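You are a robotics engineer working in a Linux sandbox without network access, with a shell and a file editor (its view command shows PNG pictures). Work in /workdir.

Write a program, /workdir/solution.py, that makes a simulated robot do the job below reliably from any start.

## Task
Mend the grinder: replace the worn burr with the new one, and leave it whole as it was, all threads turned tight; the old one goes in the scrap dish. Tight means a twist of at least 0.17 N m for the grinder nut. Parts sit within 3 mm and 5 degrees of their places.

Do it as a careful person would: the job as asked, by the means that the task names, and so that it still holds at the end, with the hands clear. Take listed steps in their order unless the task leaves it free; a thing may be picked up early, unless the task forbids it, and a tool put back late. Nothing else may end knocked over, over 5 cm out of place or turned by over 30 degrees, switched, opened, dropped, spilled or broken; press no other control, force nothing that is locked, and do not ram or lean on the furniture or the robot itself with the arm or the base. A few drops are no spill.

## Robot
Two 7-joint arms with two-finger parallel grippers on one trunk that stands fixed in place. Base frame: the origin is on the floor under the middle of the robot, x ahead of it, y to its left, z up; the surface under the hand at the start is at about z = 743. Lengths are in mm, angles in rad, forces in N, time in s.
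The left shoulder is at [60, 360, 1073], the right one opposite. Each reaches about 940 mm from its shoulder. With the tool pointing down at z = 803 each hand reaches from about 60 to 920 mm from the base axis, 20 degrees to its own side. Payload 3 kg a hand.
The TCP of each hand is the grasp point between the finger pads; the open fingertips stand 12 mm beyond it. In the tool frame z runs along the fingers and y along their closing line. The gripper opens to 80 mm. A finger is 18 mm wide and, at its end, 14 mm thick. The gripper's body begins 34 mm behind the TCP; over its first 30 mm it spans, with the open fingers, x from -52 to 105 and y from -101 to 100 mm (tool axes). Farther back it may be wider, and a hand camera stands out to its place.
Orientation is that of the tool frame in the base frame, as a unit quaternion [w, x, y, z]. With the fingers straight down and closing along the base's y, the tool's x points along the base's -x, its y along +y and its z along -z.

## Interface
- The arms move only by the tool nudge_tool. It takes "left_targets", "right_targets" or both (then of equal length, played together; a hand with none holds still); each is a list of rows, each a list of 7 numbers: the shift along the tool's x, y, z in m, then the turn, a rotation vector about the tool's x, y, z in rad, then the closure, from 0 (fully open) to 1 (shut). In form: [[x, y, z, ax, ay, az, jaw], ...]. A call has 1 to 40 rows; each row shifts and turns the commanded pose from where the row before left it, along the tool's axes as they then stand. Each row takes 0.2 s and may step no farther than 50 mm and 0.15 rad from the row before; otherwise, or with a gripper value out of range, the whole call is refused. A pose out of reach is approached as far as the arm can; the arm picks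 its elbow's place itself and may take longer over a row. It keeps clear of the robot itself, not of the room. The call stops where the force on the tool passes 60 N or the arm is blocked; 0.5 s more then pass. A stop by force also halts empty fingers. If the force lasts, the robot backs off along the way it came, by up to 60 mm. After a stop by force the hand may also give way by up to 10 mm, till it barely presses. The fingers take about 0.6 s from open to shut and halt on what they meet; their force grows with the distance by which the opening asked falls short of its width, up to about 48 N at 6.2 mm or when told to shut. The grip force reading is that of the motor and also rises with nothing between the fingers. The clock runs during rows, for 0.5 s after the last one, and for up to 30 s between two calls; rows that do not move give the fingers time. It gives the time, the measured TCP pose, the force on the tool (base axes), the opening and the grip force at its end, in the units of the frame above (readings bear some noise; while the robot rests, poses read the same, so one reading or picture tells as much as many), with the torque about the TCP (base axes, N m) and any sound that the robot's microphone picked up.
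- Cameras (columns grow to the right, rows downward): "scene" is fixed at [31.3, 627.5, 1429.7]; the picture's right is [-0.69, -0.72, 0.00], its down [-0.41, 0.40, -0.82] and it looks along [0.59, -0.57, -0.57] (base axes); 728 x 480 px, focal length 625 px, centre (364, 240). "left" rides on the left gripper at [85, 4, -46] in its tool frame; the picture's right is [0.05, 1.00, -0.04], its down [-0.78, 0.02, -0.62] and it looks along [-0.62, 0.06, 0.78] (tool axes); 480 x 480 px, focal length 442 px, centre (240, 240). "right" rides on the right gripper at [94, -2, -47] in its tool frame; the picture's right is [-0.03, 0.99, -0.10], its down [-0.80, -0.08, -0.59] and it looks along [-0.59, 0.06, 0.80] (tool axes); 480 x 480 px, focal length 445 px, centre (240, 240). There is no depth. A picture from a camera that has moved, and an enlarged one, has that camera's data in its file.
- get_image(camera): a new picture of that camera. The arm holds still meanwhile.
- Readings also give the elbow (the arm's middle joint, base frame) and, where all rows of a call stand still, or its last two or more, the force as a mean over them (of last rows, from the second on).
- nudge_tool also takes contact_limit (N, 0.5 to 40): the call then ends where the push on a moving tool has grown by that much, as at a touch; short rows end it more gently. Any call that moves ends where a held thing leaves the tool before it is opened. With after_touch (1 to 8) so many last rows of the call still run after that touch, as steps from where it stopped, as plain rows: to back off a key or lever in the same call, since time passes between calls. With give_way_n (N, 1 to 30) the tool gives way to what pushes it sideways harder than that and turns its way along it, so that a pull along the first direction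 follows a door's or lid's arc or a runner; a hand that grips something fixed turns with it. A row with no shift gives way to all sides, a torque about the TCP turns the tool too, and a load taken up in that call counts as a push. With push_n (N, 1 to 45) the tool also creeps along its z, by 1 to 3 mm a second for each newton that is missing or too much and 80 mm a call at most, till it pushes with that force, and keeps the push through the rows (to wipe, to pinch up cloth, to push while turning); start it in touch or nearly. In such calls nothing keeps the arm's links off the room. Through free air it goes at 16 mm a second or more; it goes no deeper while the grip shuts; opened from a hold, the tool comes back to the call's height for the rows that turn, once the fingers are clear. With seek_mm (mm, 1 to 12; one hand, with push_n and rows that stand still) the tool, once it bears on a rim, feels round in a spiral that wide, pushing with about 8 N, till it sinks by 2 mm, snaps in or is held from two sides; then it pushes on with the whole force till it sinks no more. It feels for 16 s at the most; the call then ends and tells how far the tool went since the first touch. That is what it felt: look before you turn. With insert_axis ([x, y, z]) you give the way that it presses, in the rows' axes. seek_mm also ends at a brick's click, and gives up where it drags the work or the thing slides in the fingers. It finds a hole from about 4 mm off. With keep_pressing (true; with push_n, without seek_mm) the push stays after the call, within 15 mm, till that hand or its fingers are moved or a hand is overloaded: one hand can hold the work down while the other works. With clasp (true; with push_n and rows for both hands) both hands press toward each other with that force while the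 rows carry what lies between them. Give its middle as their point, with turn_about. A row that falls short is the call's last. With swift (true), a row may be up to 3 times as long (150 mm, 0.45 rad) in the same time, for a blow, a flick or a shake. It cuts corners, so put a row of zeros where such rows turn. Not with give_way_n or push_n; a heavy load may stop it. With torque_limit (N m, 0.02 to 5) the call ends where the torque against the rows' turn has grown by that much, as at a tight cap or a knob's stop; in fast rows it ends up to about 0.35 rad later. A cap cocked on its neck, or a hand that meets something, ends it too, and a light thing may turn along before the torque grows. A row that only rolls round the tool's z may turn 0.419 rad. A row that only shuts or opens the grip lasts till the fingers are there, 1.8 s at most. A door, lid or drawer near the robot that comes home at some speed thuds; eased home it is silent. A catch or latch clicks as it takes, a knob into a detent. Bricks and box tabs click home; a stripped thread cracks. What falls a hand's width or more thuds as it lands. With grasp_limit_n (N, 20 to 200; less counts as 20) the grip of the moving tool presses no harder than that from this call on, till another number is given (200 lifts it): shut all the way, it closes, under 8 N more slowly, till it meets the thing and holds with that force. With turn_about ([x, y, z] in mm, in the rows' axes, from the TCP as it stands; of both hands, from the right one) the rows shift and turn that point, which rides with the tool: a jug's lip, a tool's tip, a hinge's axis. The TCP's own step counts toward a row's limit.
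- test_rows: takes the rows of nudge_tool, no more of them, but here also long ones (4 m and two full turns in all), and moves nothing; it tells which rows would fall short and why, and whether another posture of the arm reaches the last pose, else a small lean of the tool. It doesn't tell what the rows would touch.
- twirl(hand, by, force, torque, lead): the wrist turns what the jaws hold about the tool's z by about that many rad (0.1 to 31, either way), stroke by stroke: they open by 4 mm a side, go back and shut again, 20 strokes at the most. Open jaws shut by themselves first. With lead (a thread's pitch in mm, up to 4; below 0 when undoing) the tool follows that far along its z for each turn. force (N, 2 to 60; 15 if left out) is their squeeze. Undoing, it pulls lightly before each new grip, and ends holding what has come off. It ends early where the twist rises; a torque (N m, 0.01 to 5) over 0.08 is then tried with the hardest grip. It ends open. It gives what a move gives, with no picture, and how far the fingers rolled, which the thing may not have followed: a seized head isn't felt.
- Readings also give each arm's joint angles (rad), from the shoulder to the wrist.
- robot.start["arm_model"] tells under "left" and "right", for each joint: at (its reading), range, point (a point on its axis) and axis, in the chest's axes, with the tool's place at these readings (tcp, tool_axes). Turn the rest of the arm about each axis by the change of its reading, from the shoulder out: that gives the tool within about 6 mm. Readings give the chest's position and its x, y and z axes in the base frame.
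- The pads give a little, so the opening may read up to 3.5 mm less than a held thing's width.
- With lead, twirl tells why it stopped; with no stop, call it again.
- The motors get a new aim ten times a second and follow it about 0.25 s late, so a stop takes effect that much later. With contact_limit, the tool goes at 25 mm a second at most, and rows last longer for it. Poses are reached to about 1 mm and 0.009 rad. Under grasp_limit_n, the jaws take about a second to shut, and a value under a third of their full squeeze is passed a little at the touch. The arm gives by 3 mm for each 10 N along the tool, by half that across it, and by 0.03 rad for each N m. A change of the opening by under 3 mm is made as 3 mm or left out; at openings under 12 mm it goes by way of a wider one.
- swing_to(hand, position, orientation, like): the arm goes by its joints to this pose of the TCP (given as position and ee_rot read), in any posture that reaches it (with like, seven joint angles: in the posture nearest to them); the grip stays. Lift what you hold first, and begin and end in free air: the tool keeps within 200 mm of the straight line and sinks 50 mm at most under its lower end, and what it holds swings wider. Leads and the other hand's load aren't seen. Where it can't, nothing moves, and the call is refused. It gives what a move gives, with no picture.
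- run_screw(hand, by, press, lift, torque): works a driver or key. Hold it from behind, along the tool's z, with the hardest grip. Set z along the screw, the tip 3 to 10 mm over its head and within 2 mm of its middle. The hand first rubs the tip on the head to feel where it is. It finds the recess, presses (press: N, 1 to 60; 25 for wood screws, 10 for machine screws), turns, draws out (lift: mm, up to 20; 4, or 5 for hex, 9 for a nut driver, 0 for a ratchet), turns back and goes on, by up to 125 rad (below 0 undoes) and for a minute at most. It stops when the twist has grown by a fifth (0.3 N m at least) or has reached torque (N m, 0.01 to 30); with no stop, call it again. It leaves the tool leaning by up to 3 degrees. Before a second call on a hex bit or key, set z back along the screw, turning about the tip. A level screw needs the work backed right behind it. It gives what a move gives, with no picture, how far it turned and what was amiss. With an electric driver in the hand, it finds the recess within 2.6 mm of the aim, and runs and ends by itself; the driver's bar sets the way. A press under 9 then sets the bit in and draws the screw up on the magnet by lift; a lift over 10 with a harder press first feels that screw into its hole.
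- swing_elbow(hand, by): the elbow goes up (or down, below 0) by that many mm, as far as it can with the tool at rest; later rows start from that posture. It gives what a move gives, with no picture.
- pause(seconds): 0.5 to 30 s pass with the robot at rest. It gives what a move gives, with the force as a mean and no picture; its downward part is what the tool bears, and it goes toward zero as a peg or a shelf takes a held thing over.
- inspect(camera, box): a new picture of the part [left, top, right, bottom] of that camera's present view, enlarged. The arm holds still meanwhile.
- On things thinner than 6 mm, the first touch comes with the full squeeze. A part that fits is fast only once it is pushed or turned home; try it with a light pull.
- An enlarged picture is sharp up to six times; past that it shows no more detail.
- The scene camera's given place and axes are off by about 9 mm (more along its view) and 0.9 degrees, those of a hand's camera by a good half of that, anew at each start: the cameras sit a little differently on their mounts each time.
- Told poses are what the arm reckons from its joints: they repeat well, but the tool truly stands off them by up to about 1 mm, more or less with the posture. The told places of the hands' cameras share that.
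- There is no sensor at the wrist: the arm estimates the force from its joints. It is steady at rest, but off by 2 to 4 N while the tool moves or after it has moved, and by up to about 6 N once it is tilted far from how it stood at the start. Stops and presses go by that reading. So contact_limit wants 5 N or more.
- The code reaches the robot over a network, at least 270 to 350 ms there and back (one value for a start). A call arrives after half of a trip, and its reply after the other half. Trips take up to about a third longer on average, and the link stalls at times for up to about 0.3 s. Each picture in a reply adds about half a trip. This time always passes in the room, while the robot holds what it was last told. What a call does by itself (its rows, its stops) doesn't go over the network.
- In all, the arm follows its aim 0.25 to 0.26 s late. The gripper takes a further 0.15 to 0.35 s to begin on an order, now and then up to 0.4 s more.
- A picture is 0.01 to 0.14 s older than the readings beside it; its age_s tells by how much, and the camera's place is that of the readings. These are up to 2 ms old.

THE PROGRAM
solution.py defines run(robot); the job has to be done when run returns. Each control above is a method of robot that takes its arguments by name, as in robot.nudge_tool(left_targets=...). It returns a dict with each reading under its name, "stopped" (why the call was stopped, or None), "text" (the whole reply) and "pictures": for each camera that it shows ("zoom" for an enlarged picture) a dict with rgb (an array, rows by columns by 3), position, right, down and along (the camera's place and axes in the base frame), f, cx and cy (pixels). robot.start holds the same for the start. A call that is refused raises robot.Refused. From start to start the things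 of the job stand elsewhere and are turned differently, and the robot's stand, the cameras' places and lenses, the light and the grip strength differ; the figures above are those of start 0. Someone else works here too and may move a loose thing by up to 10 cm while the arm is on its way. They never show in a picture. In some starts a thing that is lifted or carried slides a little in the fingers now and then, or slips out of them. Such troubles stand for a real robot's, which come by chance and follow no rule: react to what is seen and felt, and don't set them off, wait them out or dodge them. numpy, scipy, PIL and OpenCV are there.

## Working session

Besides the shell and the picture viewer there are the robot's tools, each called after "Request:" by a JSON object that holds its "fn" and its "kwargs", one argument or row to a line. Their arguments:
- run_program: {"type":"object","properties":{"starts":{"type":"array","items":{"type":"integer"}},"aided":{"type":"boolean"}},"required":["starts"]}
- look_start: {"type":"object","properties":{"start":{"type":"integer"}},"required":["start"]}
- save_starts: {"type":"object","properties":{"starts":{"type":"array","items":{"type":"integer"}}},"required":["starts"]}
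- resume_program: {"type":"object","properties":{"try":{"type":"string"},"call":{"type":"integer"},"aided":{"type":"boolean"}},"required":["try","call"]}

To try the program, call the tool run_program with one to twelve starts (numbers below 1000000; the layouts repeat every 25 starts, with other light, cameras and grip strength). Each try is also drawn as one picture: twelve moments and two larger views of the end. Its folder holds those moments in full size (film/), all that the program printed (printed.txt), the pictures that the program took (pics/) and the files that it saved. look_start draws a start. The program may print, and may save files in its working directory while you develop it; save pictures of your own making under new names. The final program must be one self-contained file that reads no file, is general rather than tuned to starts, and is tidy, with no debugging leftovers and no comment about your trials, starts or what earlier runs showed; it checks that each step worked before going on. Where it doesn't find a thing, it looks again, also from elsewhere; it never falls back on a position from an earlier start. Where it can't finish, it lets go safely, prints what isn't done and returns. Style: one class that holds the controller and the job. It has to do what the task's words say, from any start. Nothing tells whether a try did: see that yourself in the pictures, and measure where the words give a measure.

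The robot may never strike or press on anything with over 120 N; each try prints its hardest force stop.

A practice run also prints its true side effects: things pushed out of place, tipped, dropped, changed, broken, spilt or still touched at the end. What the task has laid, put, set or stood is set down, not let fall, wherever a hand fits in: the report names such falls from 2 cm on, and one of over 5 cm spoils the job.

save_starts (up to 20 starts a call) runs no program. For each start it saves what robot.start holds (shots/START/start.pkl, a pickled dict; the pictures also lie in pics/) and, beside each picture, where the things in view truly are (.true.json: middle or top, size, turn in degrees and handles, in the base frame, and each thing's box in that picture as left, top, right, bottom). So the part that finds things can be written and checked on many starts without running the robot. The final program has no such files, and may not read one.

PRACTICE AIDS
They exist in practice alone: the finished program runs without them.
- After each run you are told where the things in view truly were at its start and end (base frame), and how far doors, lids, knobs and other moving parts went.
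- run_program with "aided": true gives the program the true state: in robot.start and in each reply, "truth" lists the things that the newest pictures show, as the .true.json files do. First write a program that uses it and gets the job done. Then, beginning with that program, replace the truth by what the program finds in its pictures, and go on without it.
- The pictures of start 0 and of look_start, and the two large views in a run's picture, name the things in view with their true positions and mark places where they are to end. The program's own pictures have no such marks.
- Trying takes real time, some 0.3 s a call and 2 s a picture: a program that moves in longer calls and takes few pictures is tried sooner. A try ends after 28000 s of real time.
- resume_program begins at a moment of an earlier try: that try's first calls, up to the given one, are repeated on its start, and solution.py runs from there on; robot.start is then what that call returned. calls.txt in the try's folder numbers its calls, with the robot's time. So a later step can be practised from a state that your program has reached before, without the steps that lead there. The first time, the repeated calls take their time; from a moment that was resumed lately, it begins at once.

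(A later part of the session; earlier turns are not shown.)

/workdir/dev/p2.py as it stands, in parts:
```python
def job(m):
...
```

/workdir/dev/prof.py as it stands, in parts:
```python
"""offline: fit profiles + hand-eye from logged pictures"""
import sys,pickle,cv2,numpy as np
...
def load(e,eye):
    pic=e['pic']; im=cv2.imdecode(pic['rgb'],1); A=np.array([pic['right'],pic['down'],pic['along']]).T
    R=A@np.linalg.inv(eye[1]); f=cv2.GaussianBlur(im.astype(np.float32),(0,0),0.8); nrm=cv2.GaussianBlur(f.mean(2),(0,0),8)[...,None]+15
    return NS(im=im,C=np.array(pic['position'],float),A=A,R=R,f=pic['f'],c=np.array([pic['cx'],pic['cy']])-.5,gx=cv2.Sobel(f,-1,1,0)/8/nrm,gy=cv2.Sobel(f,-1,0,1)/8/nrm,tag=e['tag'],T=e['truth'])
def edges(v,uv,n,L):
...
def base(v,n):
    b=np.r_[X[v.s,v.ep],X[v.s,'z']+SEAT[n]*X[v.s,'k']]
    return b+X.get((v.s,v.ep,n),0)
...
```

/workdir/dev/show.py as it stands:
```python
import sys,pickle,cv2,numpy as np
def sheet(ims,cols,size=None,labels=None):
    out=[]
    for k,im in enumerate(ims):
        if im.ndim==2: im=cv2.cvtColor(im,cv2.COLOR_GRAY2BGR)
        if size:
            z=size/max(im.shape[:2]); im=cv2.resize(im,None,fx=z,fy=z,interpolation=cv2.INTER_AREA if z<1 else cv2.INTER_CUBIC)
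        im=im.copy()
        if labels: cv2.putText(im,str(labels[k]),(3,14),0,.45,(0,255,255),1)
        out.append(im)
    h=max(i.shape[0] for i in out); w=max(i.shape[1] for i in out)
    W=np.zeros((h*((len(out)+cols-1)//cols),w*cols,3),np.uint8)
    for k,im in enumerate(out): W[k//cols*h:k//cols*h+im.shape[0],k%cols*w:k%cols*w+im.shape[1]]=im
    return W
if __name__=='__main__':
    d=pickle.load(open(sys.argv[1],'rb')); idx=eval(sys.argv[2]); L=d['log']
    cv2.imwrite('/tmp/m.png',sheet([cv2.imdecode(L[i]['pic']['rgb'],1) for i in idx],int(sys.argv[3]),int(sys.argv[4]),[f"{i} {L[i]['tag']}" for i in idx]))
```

View /tmp/m.png

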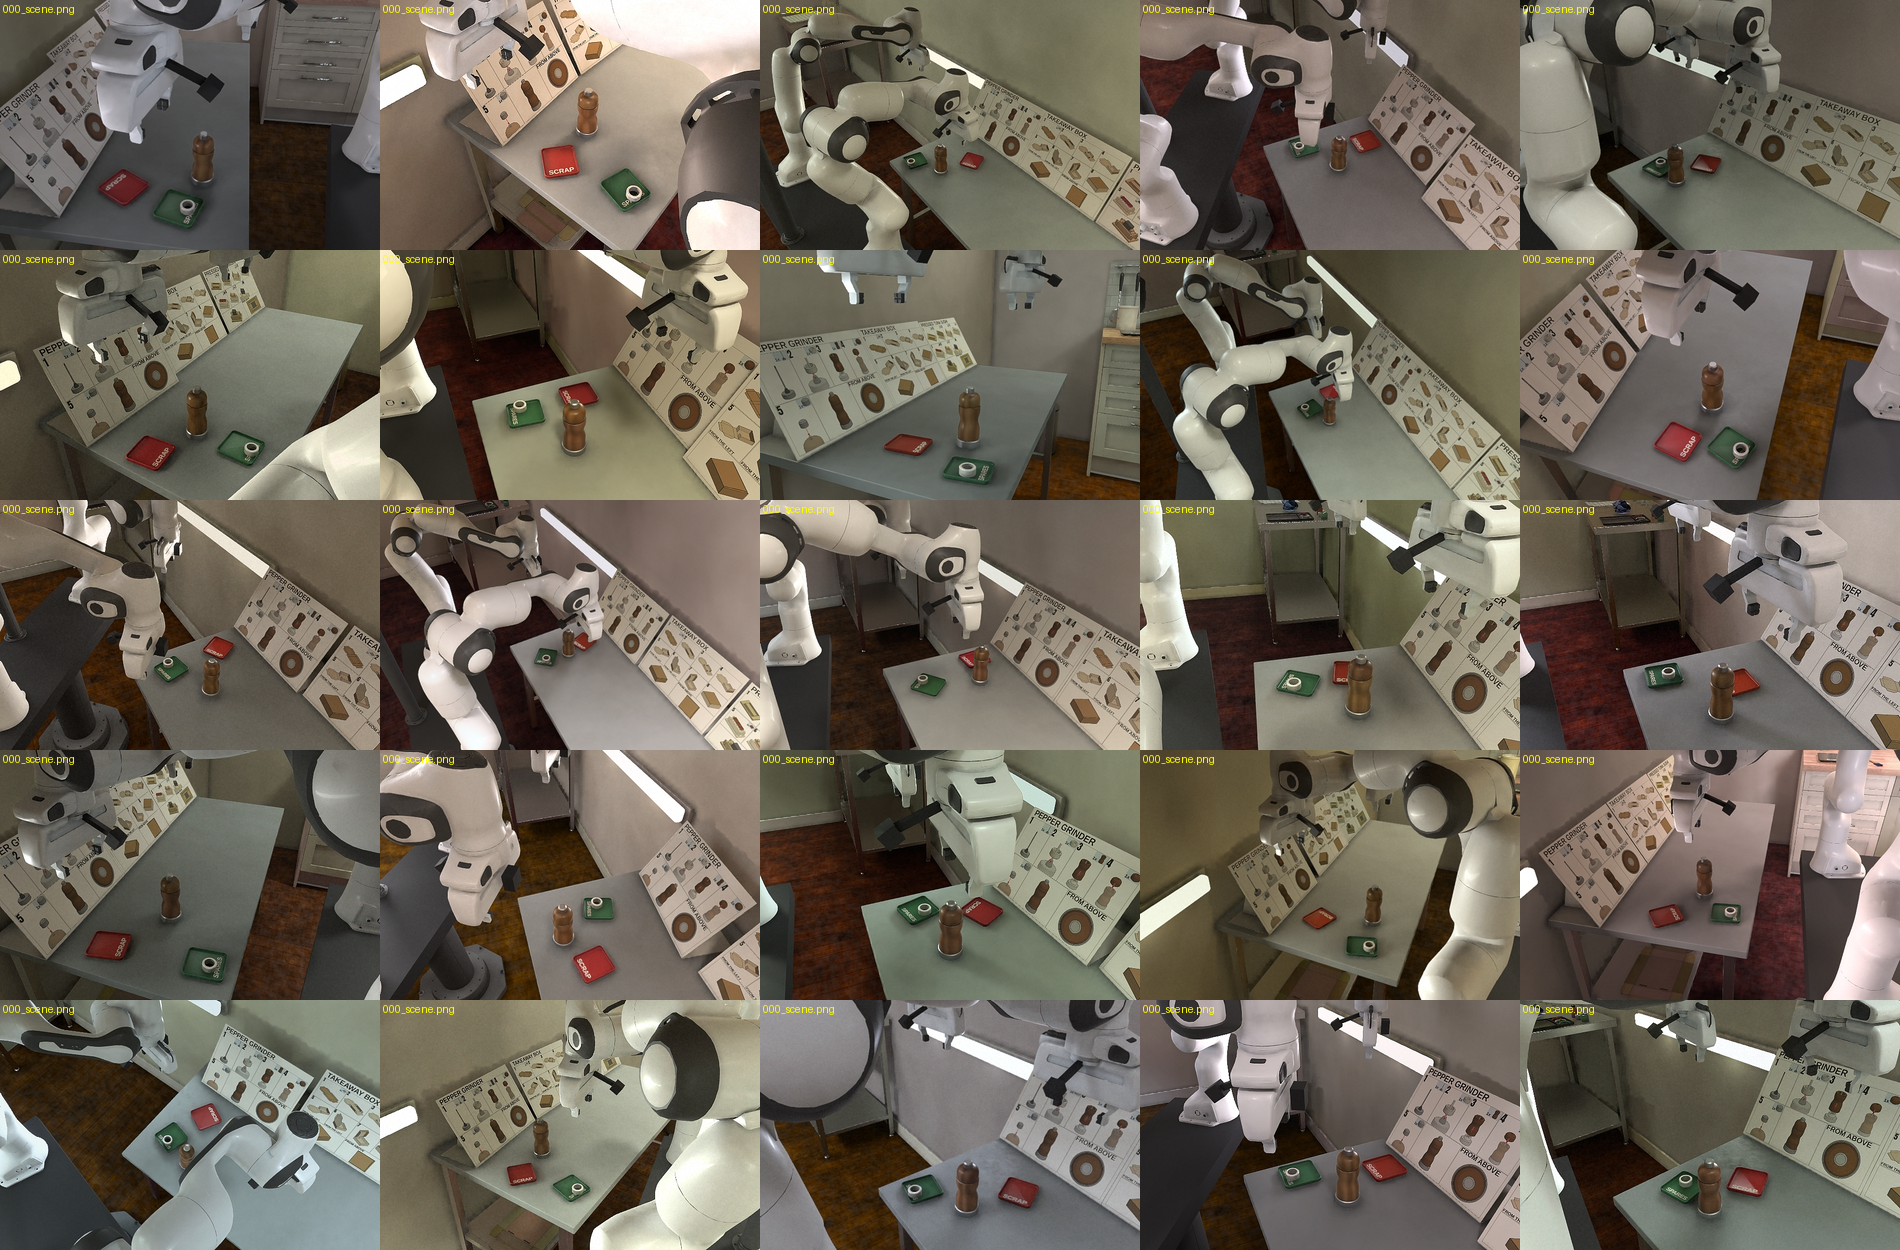

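```bash
mkdir -p /workdir/src && cd /workdir && cat > src/00_head.py <<'EOF'
"""Mend the grinder: take it apart, swap the worn burr for the new one, and put it together again.

The right hand looks and handles the parts; the left one steadies the grinder while the nut is turned.
Lengths are in mm. A pose of a hand is [x, y, z, heading, dip]: its closing line is always level,
the heading is the compass direction of its camera side, and the dip is how steeply its fingers point down.
"""
from types import SimpleNamespace

import cv2
import numpy as np
from scipy import ndimage
from scipy.spatial.transform import Rotation

DEG = np.pi / 180
UP = np.array([0., 0., 1.])
ROW_TIME = 0.2
FULL_OPENING = 80
ROUGH_TABLE_HEIGHT = 741
LEFT_REST = np.array([420, 420, 1130, -np.pi, np.pi / 2])

# All parts are round. Their sections at nominal size: radius, height, and whether the corner shows as a line.
SECTIONS = {
    'foot': [(0, 0, 0), (33, 0, 1), (33, 18.8, 1), (30.8, 21, 1), (12, 21, 0), (6, 40, 0), (3.1, 42, 0),
             (3.1, 159.7, 1), (2, 160.8, 1), (0, 160.8, 0)],
    'burr': [(13.2, 0, 1), (19.5, 0, 1), (19.5, 17.2, 1), (18.4, 18.9, 1), (13.5, 18.9, 1)],
    'barrel': [(21, 0, 1), (28.5, 0, 1), (29.7, 1.2, 0), (29.6, 29, 0), (28.3, 37, 0), (26.3, 43, 0),
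               (24.9, 49, 0), (24.1, 54, 0), (24.1, 58, 0), (26, 65, 0), (28.6, 73, 0), (29.5, 81, 0),
               (30, 93.1, 1), (27.9, 95.3, 1), (17, 95.3, 1), (15.3, 93.7, 1), (15.3, 20, 0), (21, 20, 0)],
    'head': [(3.9, 0, 1), (14, 0, 1), (14, 7, 0), (26.2, 7, 1), (27.7, 12, 0), (28.4, 17, 0), (28.8, 22, 0),
             (28.9, 28, 0), (27.9, 31.5, 0), (26.6, 34.5, 0), (24.5, 37.3, 0), (21.6, 39.6, 0), (17, 41.2, 0),
             (12, 42, 0), (3.9, 42.3, 1)],
    'nut': [(0, 10, 0), (3.5, 10, 0), (3.5, 0, 1), (11.8, 0, 1), (11.8, 12.5, 1), (8.8, 15.3, 1), (0, 15.3, 0)],
}
# Height of each part's underside in the whole grinder, and of the grasp point over that underside.
SEAT = {'foot': 0, 'burr': 21, 'barrel': 21, 'head': 109, 'nut': 151.8}
GRASP = {'burr': 10, 'barrel': 54, 'head': 23, 'nut': 15}

# The map of the room, seen from above: x runs down its rows and y along its columns.
CELL = 2
MAP_CORNER = np.array([100, -1000])
MAP = np.stack(np.mgrid[:550, :800], -1) * CELL + MAP_CORNER


def rotation(vector):
    return Rotation.from_rotvec(vector).as_matrix()


def unit(vectors):
    return vectors / np.maximum(np.linalg.norm(vectors, axis=-1, keepdims=True), 1e-9)


def compass(angle):
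    return np.stack([np.cos(angle), np.sin(angle), np.zeros_like(angle)], -1)


def frame_around(axis):
    """Three square axes, as columns, of which the last is the given one."""
    side = unit(np.cross(np.eye(3)[np.argmin(np.abs(axis))], axis))
    return np.stack([side, np.cross(axis, side), axis], 1)


def tool_axes(heading, dip):
    c, s = np.cos(heading), np.sin(heading)
    return np.array([[c * np.sin(dip), s, c * np.cos(dip)],
                     [s * np.sin(dip), -c, s * np.cos(dip)],
                     [np.cos(dip), 0., -np.sin(dip)]])


def pose(point, heading, dip=90 * DEG):
    return np.array([*point, heading, dip], float)


def shifted(hand_pose, shift):
    return hand_pose + np.r_[shift, 0, 0]


def lathe(section):
    """What is needed to draw a round part: rings at its corners, slices of its walls, and its depth field."""
    section = np.array(section, float)
    corners = section[:, :2]
    walls = np.roll(corners, -1, 0) - corners
    normals = unit(walls[:, ::-1] * [1, -1])
    rings, slices = [], []
    for i, (radius, height, sharp) in enumerate(section):
        for angle in np.linspace(0, 2 * np.pi, int(np.ceil(2.5 * radius)), endpoint=False):
            rings.append([radius, height, angle, sharp, *normals[i - 1], *normals[i]])
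        count = int(np.ceil(np.linalg.norm(walls[i]) / 2))
        slices += [[*(corners[i] + walls[i] * (k + 0.5) / count), *normals[i]] for k in range(count)]
    rings, slices = np.array(rings), np.array(slices)
    skin = np.concatenate([compass(np.linspace(0, 2 * np.pi, int(3.5 * radius) + 2)) * radius + UP * height
                           for radius, height in slices[:, :2]])
    solid = np.zeros((int(4 * corners[:, 1].max()) + 80, 400), np.uint8)
    for side in (1, -1):
        cv2.fillPoly(solid, [np.round((corners * [side, 1] + [50, 10]) * 64).astype(np.int32)], 1, shift=4)
    field = (cv2.distanceTransform(1 - solid, cv2.DIST_L2, 5) - cv2.distanceTransform(solid, cv2.DIST_L2, 5)) / 4
    return SimpleNamespace(rings=rings, slices=slices, skin=skin, field=field[:, 200:],
                           radius=corners[:, 0].max(), height=corners[:, 1].max())


SHAPES = {kind: lathe(section) for kind, section in SECTIONS.items()}


EOF
cat > src/10_init.py <<'EOF'
class GrinderMender:
    """The controller and the job. LookupError means that a step missed and is worth another try;
    RuntimeError means that the job cannot go on."""

    def __init__(self, robot):
        self.robot = robot
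        self.state = robot.start
        self.opening = {hand: min(FULL_OPENING, self.state[hand + '_opening']) for hand in ('left', 'right')}
        self.aim = {hand: self.measured(hand) for hand in self.opening}
        picture = robot.start['pictures']['right']
        at, axes = self.measured('right')
        self.mount = (axes.T @ (picture['position'] - at),
                      axes.T @ np.array([picture['right'], picture['down'], picture['along']]).T)
        self.eye_at, self.eye_axes = self.mount
        self.scale = 1.
        self.table = ROUGH_TABLE_HEIGHT

EOF
cat > src/20_motion.py <<'EOF'
    # ---------------------------------------------------------------- moving the hands

    def measured(self, hand):
        w, x, y, z = self.state[hand + '_ee_rot']
        return np.array(self.state[hand + '_position'], float), Rotation.from_quat([x, y, z, w]).as_matrix()

EOF
cat > src/30_vision.py <<'EOF'
    # ---------------------------------------------------------------- seeing

    def look(self):
        return self.digest(self.robot.get_image(camera='right')['pictures']['right'])

    def digest(self, picture):
        """A view: the hand's pose, and the colours and edges that its camera shows."""
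        axes = np.array([picture['right'], picture['down'], picture['along']]).T @ np.linalg.inv(self.mount[1])
        rgb = cv2.GaussianBlur(picture['rgb'].astype(np.float32), (0, 0), 0.9)
        light = cv2.GaussianBlur(rgb.mean(2), (0, 0), 8)[..., None] + 15
        slopes = [cv2.Sobel(rgb, -1, dx, 1 - dx) / (8 * light) for dx in (1, 0)]
        logs = np.log(cv2.GaussianBlur(rgb, (0, 0), 1) + 4)
        return SimpleNamespace(at=picture['position'] - axes @ self.mount[0], axes=axes, focal=picture['f'],
                               centre=np.array([picture['cx'], picture['cy']]) - 0.5,
                               size=np.array(rgb.shape[1::-1]), slopes=slopes, gaps=self.edge_gaps(*slopes),
                               tint=logs[..., :2] - logs[..., 1:])

    @staticmethod
    def edge_gaps(slope_x, slope_y):
        """For each of eight directions, how far each pixel is from an edge that faces that way."""
        xx, xy, yy = (slope_x ** 2).sum(2), (slope_x * slope_y).sum(2), (slope_y ** 2).sum(2)
        angle = np.arctan2(2 * xy, xx - yy) / 2
        strength = 1000 * np.sqrt(xx + yy)
        edges = cv2.Canny((strength * np.cos(angle)).astype(np.int16), (strength * np.sin(angle)).astype(np.int16),
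                          22, 40, L2gradient=True) > 0
        return np.array([cv2.distanceTransform(
            (~edges | (np.abs(np.cos(angle - k * np.pi / 8)) < np.cos(21 * DEG))).astype(np.uint8), cv2.DIST_L2, 3)
            for k in range(8)])

    def camera(self, view):
        return view.at + view.axes @ self.eye_at, view.axes @ self.eye_axes

    def project(self, view, points):
        """The pixels of points, whether they are in the picture, and their depths."""
        eye, axes = self.camera(view)
        rays = (points - eye) @ axes
        depth = np.maximum(rays[..., 2], 1e-3)
        pixels = rays[..., :2] * (view.focal / depth)[..., None] + view.centre
        return pixels, ((pixels > 2) & (pixels < view.size - 3)).all(-1), depth

    def part(self, kind, base, axis=UP):
        return SimpleNamespace(kind=kind, shape=SHAPES[kind], base=np.array(base, float), axis=np.array(axis, float))

    def middle(self, part):
        return part.base + part.axis * self.scale * part.shape.height / 2

    def distance_to(self, part, points):
        """How far points are outside a part; reliable up to 10 mm."""
        offsets = (points - part.base) / self.scale
        along = offsets @ part.axis
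        out = np.sqrt(np.maximum((offsets ** 2).sum(-1) - along ** 2, 0))
        field = part.shape.field
        return field[np.clip(4 * along + 40.5, 0, field.shape[0] - 1).astype(int),
                     np.clip(4 * out + 0.5, 0, field.shape[1] - 1).astype(int)]

    def contour(self, part, eye):
        """Points on a part's sharp corners and silhouette as seen from the eye, and directions across them."""
        frame = frame_around(part.axis)
        eye = frame.T @ (eye - part.base) / self.scale
        rings = part.shape.rings
        outward = compass(rings[:, 2])
        points = outward * rings[:, :1] + UP * rings[:, 1:2]
        sight = np.c_[outward @ eye - rings[:, 0], eye[2] - rings[:, 1]]
        before, after = (sight * rings[:, 4:6]).sum(1) > 0, (sight * rings[:, 6:8]).sum(1) > 0
        shown = np.where(rings[:, 3] > 0, before | after, before != after)
        points, across = [points[shown]], [np.cross(points - eye, np.cross(UP, outward))[shown]]
        radius, height, flat, steep = part.shape.slices[part.shape.slices[:, 2] > 0.05].T
        cosine = (radius * flat - steep * (eye[2] - height)) / (flat * np.hypot(*eye[:2]) + 1e-9)
        grazed = np.abs(cosine) < 1
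        for side in (1, -1):
            outward = compass(np.arctan2(eye[1], eye[0]) + side * np.arccos(cosine[grazed]))
            points.append(outward * radius[grazed, None] + UP * height[grazed, None])
            across.append(outward * flat[grazed, None] + UP * steep[grazed, None])
        return part.base + self.scale * np.concatenate(points) @ frame.T, np.concatenate(across) @ frame.T

    def outline(self, view, parts, screens=()):
        """The contour points that no part or screen hides, their normals in the picture, and whose they are."""
        eye, axes = self.camera(view)
        contours = [self.contour(part, eye) for part in parts]
        points, across = (np.concatenate(column) for column in zip(*contours))
        owner = np.repeat(np.arange(len(parts)), [len(contour[0]) for contour in contours])
        rays = points[:, None] + unit(eye - points)[:, None] * np.r_[1, 2:20:2, 20:190:4][:, None]
        free = np.all([self.distance_to(part, rays).min(1) > -0.45 for part in (*parts, *screens)], 0)
        return points[free], unit((across[free] @ axes)[:, :2]), owner[free]

    @staticmethod
    def nearest_edges(view, pixels, normals, reach):
        """How far along its normal each pixel is from a fitting edge, and whether there is one within reach."""
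        steps = np.arange(-reach - 1, reach + 1.01, 0.5)
        probes = (pixels[:, None] + steps[:, None] * normals[:, None]).astype(np.float32)
        slope_x, slope_y = (cv2.remap(slope, probes, None, cv2.INTER_LINEAR) for slope in view.slopes)
        x, y = normals.T[..., None, None]
        square = np.linalg.norm(slope_x * x + slope_y * y, axis=2)
        askew = np.linalg.norm(slope_y * x - slope_x * y, axis=2)[:, 2:-2]
        inner = square[:, 2:-2]
        peaks = (inner >= square[:, 1:-3]) & (inner > square[:, 3:-1]) & (inner > 0.025) & (askew < 0.45 * inner)
        merit = peaks * np.sqrt(np.minimum(inner, 0.2)) * np.exp(-0.5 * (steps[2:-2] / (0.6 * reach)) ** 2)
        rows, best = np.arange(len(pixels)), merit.argmax(1) + 2
        before, top, after = square[rows, best - 2], square[rows, best], square[rows, best + 2]
        fraction = np.clip(0.5 * (before - after) / np.minimum(before - 2 * top + after, -1e-6), -0.5, 0.5)
        return steps[best] + fraction, peaks.any(1)

    def agreement(self, view, parts, screens=()):
        """The share of the parts' outline that lies on edges in the picture."""
        points, normals, _ = self.outline(view, parts, screens)
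        pixels, inside, depth = self.project(view, points)
        if inside.sum() < 20:
            return 0.
        reach = max(1, round(1.2 * view.focal / np.median(depth)) / 2)
        return self.nearest_edges(view, pixels[inside], normals[inside], reach)[1].sum() / max(
            inside.sum(), 0.5 * len(inside))

    def sweep(self, view, parts, radius, step):
        """Slide the parts over a square of the table: the best match with the picture, and its shift."""
        points, normals, _ = self.outline(view, parts)
        chosen = np.linspace(0, len(points) - 1, 90).astype(int)
        facing = np.round(np.arctan2(normals[chosen, 1], normals[chosen, 0]) * 8 / np.pi).astype(int) % 8
        shifts = np.mgrid[-radius:radius + 1:step, -radius:radius + 1:step, :1].reshape(3, -1).T
        pixels, inside, depth = self.project(view, points[chosen] + shifts[:, None])
        x, y = np.moveaxis(np.clip(pixels + 0.5, 0, view.size - 1).astype(int), -1, 0)
        slack = 1.5 + step * view.focal / depth
        along, athwart = (np.maximum(0, 1 - view.gaps[way, y, x] / slack) for way in (facing, (facing + 4) % 8))
        matches = ((along - 0.4 * athwart) * inside).mean(1)
        return matches.max(), shifts[matches.argmax()]

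    def fit(self, views, parts, reaches, shift=(10, 10, 0), play=(0, 0, 0), tilt=0, calibrate=False, screens=()):
        """Move the parts till their outlines lie on the edges in the views. shift (all together), play and
        tilt (each by itself) say how far they may be off. Calibrating also frees their size and the camera."""
        spread = np.concatenate([shift, np.array([0.04, 6, 6, 6, 0.015, 0.015, 0.015]) * calibrate,
                                 *[np.r_[play, [tilt] * 3] * (part.kind != 'foot') for part in parts],
                                 np.full(3 * len(views), 0.3)]) + 1e-7
        total = np.zeros(len(spread))
        for reach in reaches:
            system, pull = np.eye(len(spread)), -total
            for number, view in enumerate(views):
                rates, misses, own_rates = self.misfit(view, parts, reach, screens)
                rates = np.c_[rates, np.kron(np.eye(len(views))[number], own_rates)] * spread
                weights = 1 / (reach ** 2 + 16 * misses ** 2)
                system += rates.T * weights @ rates
                pull = pull + rates.T @ (weights * misses)
            change = np.linalg.solve(system, pull)
            total += change
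            self.adjust(parts, change * spread)

    def misfit(self, view, parts, reach, screens):
        """How fast outline points move with each unknown of a fit, and how many pixels they are off their edges."""
        points, normals, owner = self.outline(view, parts, screens)
        pixels, used, depth = self.project(view, points)
        misses = np.zeros(len(points))
        if used.any():
            misses[used], used[used.copy()] = self.nearest_edges(view, pixels[used], normals[used], reach)
        eye, axes = self.camera(view)
        rates = np.c_[view.focal * normals, -(normals * (pixels - view.centre)).sum(1)] @ axes.T / depth[:, None]
        columns = [rates, (rates * (points - parts[0].base)).sum(1, keepdims=True),
                   -rates @ view.axes, -np.cross(points - eye, rates) @ view.axes]
        for number, part in enumerate(parts):
            columns.append(np.c_[rates, np.cross(points - self.middle(part), rates)] * (owner == number)[:, None])
        return np.hstack(columns)[used], misses[used], rates[used]

    def adjust(self, parts, change):
        origin = parts[0].base
        self.scale *= 1 + change[3]
        self.eye_at, self.eye_axes = self.eye_at + change[4:7], rotation(change[7:10]) @ self.eye_axes
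        for part, own in zip(parts, change[10:10 + 6 * len(parts)].reshape(-1, 6)):
            part.base = part.base + change[:3] + change[3] * (part.base - origin) + own[:3]
            middle = self.middle(part)
            part.axis = rotation(own[3:]) @ part.axis
            part.base = part.base + middle - self.middle(part)

EOF
cat > dev/off.py <<'EOF'
"""offline helpers: load the sections as a module, replay logged pictures"""
import sys,glob,pickle,types,time,cv2,numpy as np
sys.path.insert(0,'/workdir/dev')
from show import sheet
S=types.ModuleType('S'); src=''.join(open(f).read() for f in sorted(glob.glob('/workdir/src/[0-8]*.py'))); open('/tmp/S.py','w').write(src); exec(compile(src,'/tmp/S.py','exec'),S.__dict__)
np.set_printoptions(suppress=True,linewidth=200,precision=2)
NAMES={'foot':'grinder foot','barrel':'grinder barrel','head':'grinder head','nut':'grinder nut','burr':'worn burr'}
def pic(e):
    p=dict(e['pic']); p['rgb']=cv2.imdecode(p['rgb'],1)[...,::-1]; return p
def mender(d,s=None):
    st=dict(d['start'])
    if 'pictures' not in st: st['pictures']=pickle.load(open(f'/workdir/shots/{s}/start.pkl','rb'))['pictures']
    return S.GrinderMender(types.SimpleNamespace(start=st))
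def view(m,e):
    p=pic(e); v=m.digest(p); v.im=np.ascontiguousarray(p['rgb'][...,::-1]); return v
def draw(m,v,parts,size=400,crop=True):
    P,n,_=m.outline(v,parts); uv,ins,_=m.project(v,P)
    if not ins.any(): return cv2.resize(v.im,(size,size))
    uv,n=uv[ins],n[ins]; g=m.nearest_edges(v,uv,n,1.5)[1]
    c=(uv.max(0)+uv.min(0))/2; z=size/(np.ptp(uv,axis=0).max()+30)
    if not crop: c=np.array([240,240]); z=size/480
    im=cv2.warpAffine(v.im,np.array([[z,0,size/2-z*c[0]],[0,z,size/2-z*c[1]]]),(size,size),flags=cv2.INTER_CUBIC)
    for p,k in zip(uv,g): cv2.circle(im,tuple(np.round((p-c)*z+size/2).astype(int)),1,(0,255,0) if k else (0,0,255),-1)
    return im
EOF
cat > /tmp/t.py <<'EOF'
import sys; sys.path.insert(0,'/workdir/dev')
from off import *
ims=[]
for s in (0,6,13,17):
    d=pickle.load(open(f'data/a{s}.pkl','rb')); m=mender(d,s); L=d['log']; f=L[4]['truth']['grinder foot']; G=np.array([*f['centre'][:2],f['foot_top_z'][0]]); k=f['size'][2]/161
    t=time.time(); V=[view(m,e) for e in L[:11]]; print('digest',(time.time()-t)/11)
    mk=lambda b:[m.part(n,b+S.UP*S.SEAT[n]*m.scale) for n in ('foot','barrel','head','nut')]
    t=time.time(); res=[]
    for i,v in enumerate(V[:4]):
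        for x in range(280,900,90):
            for y in range(-500,350,90):
                b=np.array([x,y,m.table],float)
                if m.project(v,b+S.UP*60)[1]:
                    sc,sh=m.sweep(v,mk(b),48,4); res.append((sc,i,b+sh))
    res.sort(key=lambda r:-r[0]); print(s,G,time.time()-t,[(round(a,2),i,(b-G)[:2].round()) for a,i,b in res[:6]])
    P=mk(res[0][2])
    sc,sh=m.sweep(V[7],P,40,2); P=mk(P[0].base+sh); print(sc,sh)
    t=time.time(); m.fit(V[5:11],P,[22,18,14,10,8,6,5,4,3,3,2,2],shift=(15,15,10),play=(.5,.5,.3),calibrate=True)
    print('  t',time.time()-t,'err',P[0].base-G,'k',m.scale-k,'eye',m.eye_at-m.mount[0],[round(m.agreement(v,P),2) for v in V])
    ims+=[draw(m,V[i],P) for i in (5,7,9,10)]
cv2.imwrite('/tmp/m.png',sheet(ims,4))
EOF
python /tmp/t.py
```

```text
digest 0.04681470177390359
0 [401.  61. 743.] 1.0939149856567383 [(np.float64(0.77), 2, array([-3.,  7.])), (np.float64(0.55), 1, array([-125., -315.])), (np.float64(0.5), 1, array([-109., -455.])), (np.float64(0.48), 1, array([ -79., -553.])), (np.float64(0.48), 2, array([ 1., 33.])), (np.float64(0.48), 1, array([-113., -405.]))]
0.746163724761091 [0 2 0]
  t 0.7339770793914795 err [-1.35  7.29 -3.27] k 0.020234457865457522 eye [1.01 1.93 0.59] [0.0, 0.0, np.float64(0.42), np.float64(0.05), np.float64(0.36), np.float64(0.22), np.float64(0.26), np.float64(0.83), np.float64(0.38), np.float64(0.28), np.float64(0.23)]
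digest 0.045078277587890625
6 [764. -15. 744.] 1.0850884914398193 [(np.float64(0.71), 3, array([-2., -3.])), (np.float64(0.51), 3, array([ 8., -3.])), (np.float64(0.51), 2, array([-488.,   15.])), (np.float64(0.5), 2, array([-340.,   43.])), (np.float64(0.47), 3, array([-172.,  -39.])), (np.float64(0.46), 2, array([-488.,   13.]))]
0.6341152414317044 [2 0 0]
  t 0.767878532409668 err [-0.48  0.15 -1.46] k 0.01786520860019858 eye [ 2.98  3.18 -2.83] [0.0, 0.0, np.float64(0.05), np.float64(0.59), np.float64(0.75), np.float64(0.89), np.float64(0.85), np.float64(0.85), np.float64(0.83), np.float64(0.73), np.float64(0.62)]
digest 0.03916475989601829
13 [ 347. -161.  748.] 1.2178153991699219 [(np.float64(0.7), 1, array([-1.,  1.])), (np.float64(0.65), 2, array([ 3., -7.])), (np.float64(0.52), 2, array([ 31., 147.])), (np.float64(0.46), 2, array([149., 323.])), (np.float64(0.46), 2, array([ 15., 357.])), (np.float64(0.46), 2, array([  7., 331.]))]
0.6513070603341734 [ 2 -2  0]
  t 0.7224338054656982 err [ 0.04  1.05 -1.89] k 0.018947051542755666 eye [-3.41  1.24  7.56] [0.0, np.float64(0.63), np.float64(0.71), 0.0, np.float64(0.62), np.float64(0.85), np.float64(0.84), np.float64(0.87), np.float64(0.9), np.float64(0.8), np.float64(0.73)]
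digest 0.039573864503340286
17 [ 554. -223.  749.] 1.0406012535095215 [(np.float64(0.79), 0, array([-4., -7.])), (np.float64(0.76), 1, array([-4., -7.])), (np.float64(0.61), 2, array([-152.,  235.])), (np.float64(0.54), 1, array([-290.,   17.])), (np.float64(0.49), 2, array([-310.,  227.])), (np.float64(0.46), 1, array([-274.,  -89.]))]
0.6680867492657958 [2 0 0]
  t 0.7759068012237549 err [ -0.74  -1.65 -11.17] k 0.02495611823647126 eye [-0.08  2.8   0.07] [np.float64(0.51), np.float64(0.5), 0.0, 0.0, np.float64(0.55), np.float64(0.36), np.float64(0.44), np.float64(0.88), np.float64(0.47), np.float64(0.35), np.float64(0.2)]
```

```bash
cd /workdir && python - <<'EOF'
import re
p='src/30_vision.py'; s=open(p).read()
s=s.replace("""        return SimpleNamespace(at=picture['position'] - axes @ self.mount[0], axes=axes, focal=picture['f'],
                               centre=np.array([picture['cx'], picture['cy']]) - 0.5,""","""        return SimpleNamespace(at=picture['position'] - axes @ self.mount[0], axes=axes, error=np.zeros(3),
                               focal=picture['f'], centre=np.array([picture['cx'], picture['cy']]) - 0.5,""")
s=s.replace("return view.at + view.axes @ self.eye_at,","return view.at - view.error + view.axes @ self.eye_at,")
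a=s.index("        spread = np.concatenate([shift"); b=s.index("    def misfit")
s=s[:a]+"""        spread = np.concatenate([shift, np.array([0.04, 6, 6, 6, 0.015, 0.015, 0.015]) * calibrate,
                                 *[np.r_[play, [tilt] * 3] * (part.kind != 'foot') for part in parts]]) + 1e-7
        total = np.zeros(len(spread))
        for reach in reaches:
            units = np.r_[spread, np.full(3 * len(views), 0.15 * reach)]
            system, pull = np.eye(len(units)), -np.concatenate([total] + [view.error for view in views]) / units
            for number, view in enumerate(views):
                rates, misses = self.misfit(view, parts, reach, screens)
                rates = np.c_[rates, np.kron(np.eye(len(views))[number], rates[:, :3])] * units
                weights = 1 / (reach ** 2 + 16 * misses ** 2)
                system += rates.T * weights @ rates
                pull += rates.T @ (weights * misses)
            change, errors = np.split(np.linalg.solve(system, pull) * units, [len(spread)])
            total += change
            self.adjust(parts, change)
            for view, error in zip(views, errors.reshape(-1, 3)):
                view.error = view.error + error

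"""+s[b:]
s=s.replace("return np.hstack(columns)[used], misses[used], rates[used]","return np.hstack(columns)[used], misses[used]")
open(p,'w').write(s)
EOF
cat > /tmp/t.py <<'EOF'
import sys; sys.path.insert(0,'/workdir/dev')
from off import *
ims=[]
for s in (0,6,13,17):
  d=pickle.load(open(f'data/a{s}.pkl','rb')); L=d['log']; f=L[4]['truth']['grinder foot']; G=np.array([*f['centre'][:2],f['foot_top_z'][0]]); k=f['size'][2]/161
  print(s,G,k,L[4]['truth']['grinder nut']['foot_top_z'],L[4]['truth']['grinder head']['foot_top_z'])
  for use in ([5,6,7,8,9,10],[4,5,6,7,8,9,10],[0,1,2,3,4,5,6,7,8,9,10],[0,1,2,3,5,7,8,9],[0,1,2,3,5,7,8,10],[0,1,2,3,6,7,8,10]):
    m=mender(d,s); V=[view(m,L[i]) for i in use]
    mk=lambda b:[m.part(n,b+S.UP*S.SEAT[n]*m.scale) for n in ('foot','barrel','head','nut')]
    P=mk(np.r_[G[:2]+[5,-5],m.table]); W=[]
    for v in V:
        sc,v.error=m.sweep(v,P,40,2)
        if sc>0.55 or v in V[4:]: W.append(v)
    t=time.time(); m.fit(W,P,[16,14,12,10,8,6,5,4,3,3,2,2,2],shift=(15,15,10),play=(.5,.5,.3),calibrate=True)
    print('  ',len(W),'err',P[0].base-G,'k',round(m.scale-k,4),'head top',round(P[2].base[2]+42.3*m.scale,1),'eye',m.eye_at-m.mount[0],np.array([m.agreement(v,P) for v in W]),np.abs([v.error for v in W]).max().round(1))
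EOF
sed -i 's/or v in V\[4:\]/or any(v is w for w in V[4:])/' /tmp/t.py; python /tmp/t.py
```

```text
0 [401.  61. 743.] 0.9751552795031055 [892.0, 907.0] [849.0, 891.0]
   6 err [ 0.39  1.5  -2.91] k 0.0251 head top 891.2 eye [ 5.13 -6.4  -0.47] [0.88 0.88 0.86 0.86 0.76 0.8 ] 0.2
   7 err [ 0.37  1.5  -0.46] k 0.0058 head top 890.8 eye [ 2.85 -6.19  2.7 ] [0.77 0.89 0.88 0.87 0.86 0.77 0.8 ] 0.2
   8 err [ 0.39  1.48 -0.49] k 0.006 head top 890.8 eye [ 2.89 -6.23  2.59] [0.78 0.78 0.89 0.88 0.87 0.86 0.77 0.8 ] 0.3
   5 err [ 0.35  1.5  -1.06] k 0.0097 head top 890.7 eye [ 3.49 -6.12  2.01] [0.77 0.88 0.87 0.85 0.78] 0.2
   5 err [ 0.39  1.52 -1.14] k 0.0108 head top 890.9 eye [ 3.47 -6.17  1.83] [0.76 0.88 0.88 0.86 0.8 ] 0.2
   5 err [ 0.37  1.46 -0.88] k 0.0096 head top 891.0 eye [ 3.37 -6.24  2.07] [0.76 0.88 0.87 0.86 0.8 ] 0.2
6 [764. -15. 744.] 0.9565217391304348 [889.0, 904.0] [848.0, 889.0]
   6 err [-0.55  0.08 -0.11] k 0.0049 head top 889.4 eye [ 1.56  3.81 -0.45] [0.88 0.85 0.83 0.85 0.8  0.76] 0.5
   7 err [-0.55  0.11 -0.15] k 0.0055 head top 889.4 eye [ 1.6   3.81 -0.54] [0.78 0.88 0.86 0.83 0.85 0.8  0.76] 0.5
   8 err [-0.55  0.11  0.21] k 0.0023 head top 889.3 eye [1.14 3.83 0.12] [0.77 0.77 0.88 0.86 0.83 0.84 0.81 0.76] 0.6
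   5 err [-0.48  0.17  0.11] k 0.0041 head top 889.5 eye [ 1.16  3.67 -0.39] [0.76 0.89 0.84 0.85 0.79] 0.4
   5 err [-0.55  0.24 -0.02] k 0.0047 head top 889.5 eye [ 1.32  3.73 -0.37] [0.76 0.89 0.83 0.85 0.76] 0.6
   5 err [-0.56  0.26  0.08] k 0.0028 head top 889.2 eye [1.23 3.89 0.16] [0.77 0.86 0.84 0.85 0.77] 0.5
13 [ 347. -161.  748.] 0.9875776397515528 [898.0, 914.0] [856.0, 898.0]
   6 err [ 0.01  1.02 -2.33] k 0.0222 head top 898.5 eye [-3.09  1.31  7.02] [0.85 0.84 0.86 0.89 0.79 0.73] 0.3
   7 err [0.13 0.96 0.07] k 0.0043 head top 898.2 eye [-4.79  1.31  9.57] [0.81 0.85 0.84 0.87 0.9  0.79 0.74] 0.2
   9 err [ 0.18  1.05 -0.3 ] k 0.0068 head top 898.2 eye [-4.64  1.27  9.24] [0.79 0.76 0.8  0.85 0.84 0.87 0.89 0.79 0.74] 0.3
   6 err [ 0.15  1.1  -0.66] k 0.0083 head top 898.0 eye [-4.52  1.35  9.15] [0.79 0.76 0.85 0.87 0.9  0.79] 0.1
   6 err [ 0.05  1.18 -0.42] k 0.0078 head top 898.3 eye [-4.55  1.32  9.03] [0.8  0.76 0.85 0.87 0.9  0.75] 0.2
   6 err [ 0.08  1.01 -0.38] k 0.0081 head top 898.4 eye [-4.59  1.27  8.97] [0.79 0.75 0.84 0.87 0.9  0.74] 0.2
17 [ 554. -223.  749.] 0.9565217391304348 [894.0, 909.0] [853.0, 894.0]
   6 err [-0.33  0.39 -2.57] k 0.0206 head top 894.1 eye [-2.4   3.89 -6.72] [0.89 0.85 0.86 0.87 0.81 0.79] 0.2
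   7 err [-0.28  0.4  -1.19] k 0.0092 head top 893.8 eye [-3.54  3.91 -4.76] [0.78 0.89 0.86 0.86 0.88 0.82 0.79] 0.2
   9 err [-0.33  0.38 -0.39] k 0.0019 head top 893.5 eye [-4.17  4.02 -3.48] [0.76 0.84 0.78 0.89 0.85 0.86 0.87 0.82 0.79] 0.2
   6 err [-0.31  0.38 -0.29] k -0.0 head top 893.2 eye [-4.09  4.05 -3.08] [0.78 0.84 0.89 0.86 0.88 0.8 ] 0.2
   6 err [-0.25  0.33 -0.26] k 0.0007 head top 893.4 eye [-4.16  4.05 -3.24] [0.76 0.84 0.89 0.86 0.87 0.78] 0.3
   6 err [-0.31  0.33 -0.25] k 0.0011 head top 893.5 eye [-4.06  4.14 -3.39] [0.78 0.83 0.86 0.85 0.88 0.79] 0.3
```

```bash
cd /workdir && cat > src/40_room.py <<'EOF'
    # ---------------------------------------------------------------- the map of the room

    def unfold(self, view, image, height=0):
        """An image laid on the map at a height over the table, and the cells that it shows past the fingers."""
        pixels, shown, _ = self.project(view, np.dstack([MAP, np.full(MAP.shape[:2], self.table + height)]))
        tips = self.project(view, view.at + np.array([[16, -36, 16], [16, 36, 16]]) @ view.axes.T)[0]
        shown &= (pixels[..., 1] < tips[:, 1].min()) | ((pixels[..., 0] > tips[0, 0]) & (pixels[..., 0] < tips[1, 0]))
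        return cv2.remap(image, pixels.astype(np.float32), None, cv2.INTER_LINEAR), shown

    def map_table(self, views):
        """The table is the largest stretch without edges; the leaflets lean on the wall at its far side."""
        seen, rough = np.zeros((2, *MAP.shape[:2]), bool)
        for view in views:
            gaps, shown = self.unfold(view, view.gaps.min(0))
            seen |= shown
            rough |= shown & (gaps < 3)
        patches = ndimage.label(rough)[0]
        rough &= np.bincount(patches.ravel())[patches] * CELL ** 2 > 400
        self.bare = inset(~largest(inset(seen & ~rough) > 16)) < 19
        outline = cv2.convexHull(np.argwhere(self.bare)[:, ::-1].astype(np.int32))
        self.top = cv2.fillConvexPoly(np.zeros(seen.shape, np.uint8), outline, 1) > 0
        border = MAP[rough & (inset(~self.bare) < 4)]
        normals = compass(np.arange(-44, 44.1, 0.5) * DEG)[:, :2]
        reach = (border - MAP[self.bare].mean(0)) @ normals.T
        votes = np.array([np.histogram(column, np.arange(0, 700, 6))[0] for column in reach.T])
        best, step = np.unravel_index(votes.argmax(), votes.shape)
        beyond = (MAP - MAP[self.bare].mean(0)) @ normals[best] - 6 * step
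        self.top &= beyond < 6
        self.ground = np.clip(1.5 * beyond, 0, 290).astype(np.float32)
        self.table_tint = np.median(np.concatenate(
            [tint[shown & self.bare] for tint, shown in (self.unfold(view, view.tint) for view in views)]), 0)

    def spot_dishes(self, views):
        """Note the place of each dish that the views show whole: the scrap dish is red, the other one green."""
        found = []
        seen, red, green = np.zeros((3, *MAP.shape[:2]), bool)
        for view in views:
            tint, shown = self.unfold(view, view.tint - self.table_tint.astype(np.float32), DISH_RIM)
            seen |= shown
            red |= shown & (tint[..., 0] > 0.3) & (tint[..., 1] < 0.45 * tint[..., 0])
            green |= shown & (tint[..., 0] < -0.08) & (tint[..., 1] - tint[..., 0] > 0.25)
        for name, colour in (('scrap dish', red), ('spares dish', green)):
            patch = largest(inset(ndimage.binary_fill_holes(inset(~(colour & (inset(~self.top) < 30))) < 3)) > 9)
            patch = inset(~patch) < 7
            if patch.any() and inset(seen)[patch].min() > 4:
                middle, sides, angle = cv2.minAreaRect(MAP[patch].astype(np.float32))
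                if 80 < min(sides) and max(sides) < 130:
                    self.dishes[name] = SimpleNamespace(middle=np.array([*middle, self.table]),
                                                        half=np.array(sides) / 2, angle=angle * DEG)
                    found.append(name)
        return found

EOF
python - <<'EOF'
p='/workdir/src/00_head.py'; s=open(p).read()
s=s.replace('''def lathe(section):''','''def inset(mask):
    """How far each cell of the map lies inside a mask."""
    return CELL * cv2.distanceTransform(mask.astype(np.uint8), cv2.DIST_L2, 5)


def largest(mask):
    patches, count = ndimage.label(mask)
    return patches == 1 + np.bincount(patches.ravel())[1:].argmax() if count else mask


def lathe(section):''')
s=s.replace("\n# The map of","DISH_FLOOR, DISH_RIM = 4, 12\n\n# The map of")
open(p,'w').write(s)
p='/workdir/src/10_init.py'; s=open(p).read()
s=s.replace("        self.table = ROUGH_TABLE_HEIGHT\n","        self.table = ROUGH_TABLE_HEIGHT\n        self.dishes = {}\n")
open(p,'w').write(s)
EOF
cat >> dev/off.py <<'EOF'
def calibrated(s):
    d=pickle.load(open(f'/workdir/data/a{s}.pkl','rb')); L=d['log']; f=L[4]['truth']['grinder foot']
    m=mender(d,s); V=[view(m,e) for e in L]
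    P=[m.part(n,np.r_[f['centre'][:2],m.table+S.SEAT[n]]) for n in ('foot','barrel','head','nut')]; W=[]
    for v in V[:11]:
        sc,e=m.sweep(v,P,40,2)
        if sc>0.5: v.error=e; W.append(v)
    m.fit(W,P,[16,14,12,10,8,6,5,4,3,3,2,2,2],shift=(15,15,10),play=(.5,.5,.3),calibrate=True)
    return m,V,L,P
EOF
cat > /tmp/t.py <<'EOF'
import sys; sys.path.insert(0,'/workdir/dev')
from off import *
ims=[]
for s in (0,6,13,17):
    m,V,L,P=calibrated(s); t=time.time(); m.map_table(V[:4]); print(m.spot_dishes(V[:4]),time.time()-t,m.table_tint)
    for k,d in m.dishes.items(): print('  ',k,d,L[4]['truth'].get(k))
    im=np.zeros((*S.MAP.shape[:2],3),np.uint8)
    for v in V[:4]:
        a,sh=m.unfold(v,v.im); im[sh]=a[sh]
    for mask,c in ((m.bare,(0,255,0)),(m.top,(255,0,0)),(m.ground>0,(0,0,255))):
        cv2.drawContours(im,cv2.findContours(mask.astype(np.uint8),cv2.RETR_LIST,1)[0],-1,c,1)
    ims.append(im[::-1,::-1])
cv2.imwrite('/tmp/m.png',sheet(ims,2))
EOF
python /tmp/t.py
```

```text
['scrap dish', 'spares dish'] 0.3833014965057373 [0.03 0.1 ]
   scrap dish namespace(middle=array([549.3, 131.9, 741. ]), half=array([51.34, 56.  ]), angle=0.1418970511734888) {'name': 'scrap dish', 'centre': [549.0, 132.0, 749.0], 'size': [99.0, 108.0, 12.0], 'yaw': -172.0, 'tilt': 0, 'foot_top_z': [743.0, 755.0]}
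   spares dish namespace(middle=array([388.69, 218.75, 741.  ]), half=array([54.01, 51.68]), angle=0.13706617682462593) {'name': 'spares dish', 'centre': [388.0, 219.0, 749.0], 'size': [99.0, 108.0, 12.0], 'yaw': -82.0, 'tilt': 0, 'foot_top_z': [743.0, 755.0]}
['scrap dish', 'spares dish'] 0.3234877586364746 [0.07 0.05]
   scrap dish namespace(middle=array([614.03, -34.12, 741.  ]), half=array([56.3 , 51.27]), angle=0.2606024134024565) {'name': 'scrap dish', 'centre': [615.0, -33.0, 750.0], 'size': [97.0, 105.0, 12.0], 'yaw': -75.0, 'tilt': 0, 'foot_top_z': [744.0, 755.0]}
   spares dish namespace(middle=array([455.84,  26.8 , 741.  ]), half=array([49.17, 53.65]), angle=0.8760580258581437) {'name': 'spares dish', 'centre': [455.0, 27.0, 750.0], 'size': [97.0, 105.0, 12.0], 'yaw': -130.0, 'tilt': 0, 'foot_top_z': [744.0, 755.0]}
['scrap dish', 'spares dish'] 0.3299086093902588 [0.13 0.08]
   scrap dish namespace(middle=array([ 523., -146.,  741.]), half=array([50.2 , 54.45]), angle=0.7853981633974483) {'name': 'scrap dish', 'centre': [520.0, -149.0, 754.0], 'size': [93.0, 104.0, 12.0], 'yaw': -133.0, 'tilt': 0, 'foot_top_z': [748.0, 760.0]}
   spares dish namespace(middle=array([371.81,  -5.91, 741.  ]), half=array([48.83, 53.46]), angle=1.4382448072292002) {'name': 'spares dish', 'centre': [372.0, -8.0, 754.0], 'size': [93.0, 104.0, 12.0], 'yaw': -98.0, 'tilt': 0, 'foot_top_z': [748.0, 760.0]}
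['scrap dish', 'spares dish'] 0.3376631736755371 [-0.08  0.07]
   scrap dish namespace(middle=array([571.24, -58.38, 741.  ]), half=array([48.9 , 54.67]), angle=0.8850668340356093) {'name': 'scrap dish', 'centre': [570.0, -58.0, 755.0], 'size': [94.0, 104.0, 11.0], 'yaw': -129.0, 'tilt': 0, 'foot_top_z': [749.0, 760.0]}
   spares dish namespace(middle=array([425.69,  26.3 , 741.  ]), half=array([48.47, 53.47]), angle=1.0808390015606422) {'name': 'spares dish', 'centre': [426.0, 26.0, 755.0], 'size': [94.0, 104.0, 11.0], 'yaw': -118.0, 'tilt': 0, 'foot_top_z': [749.0, 760.0]}
```

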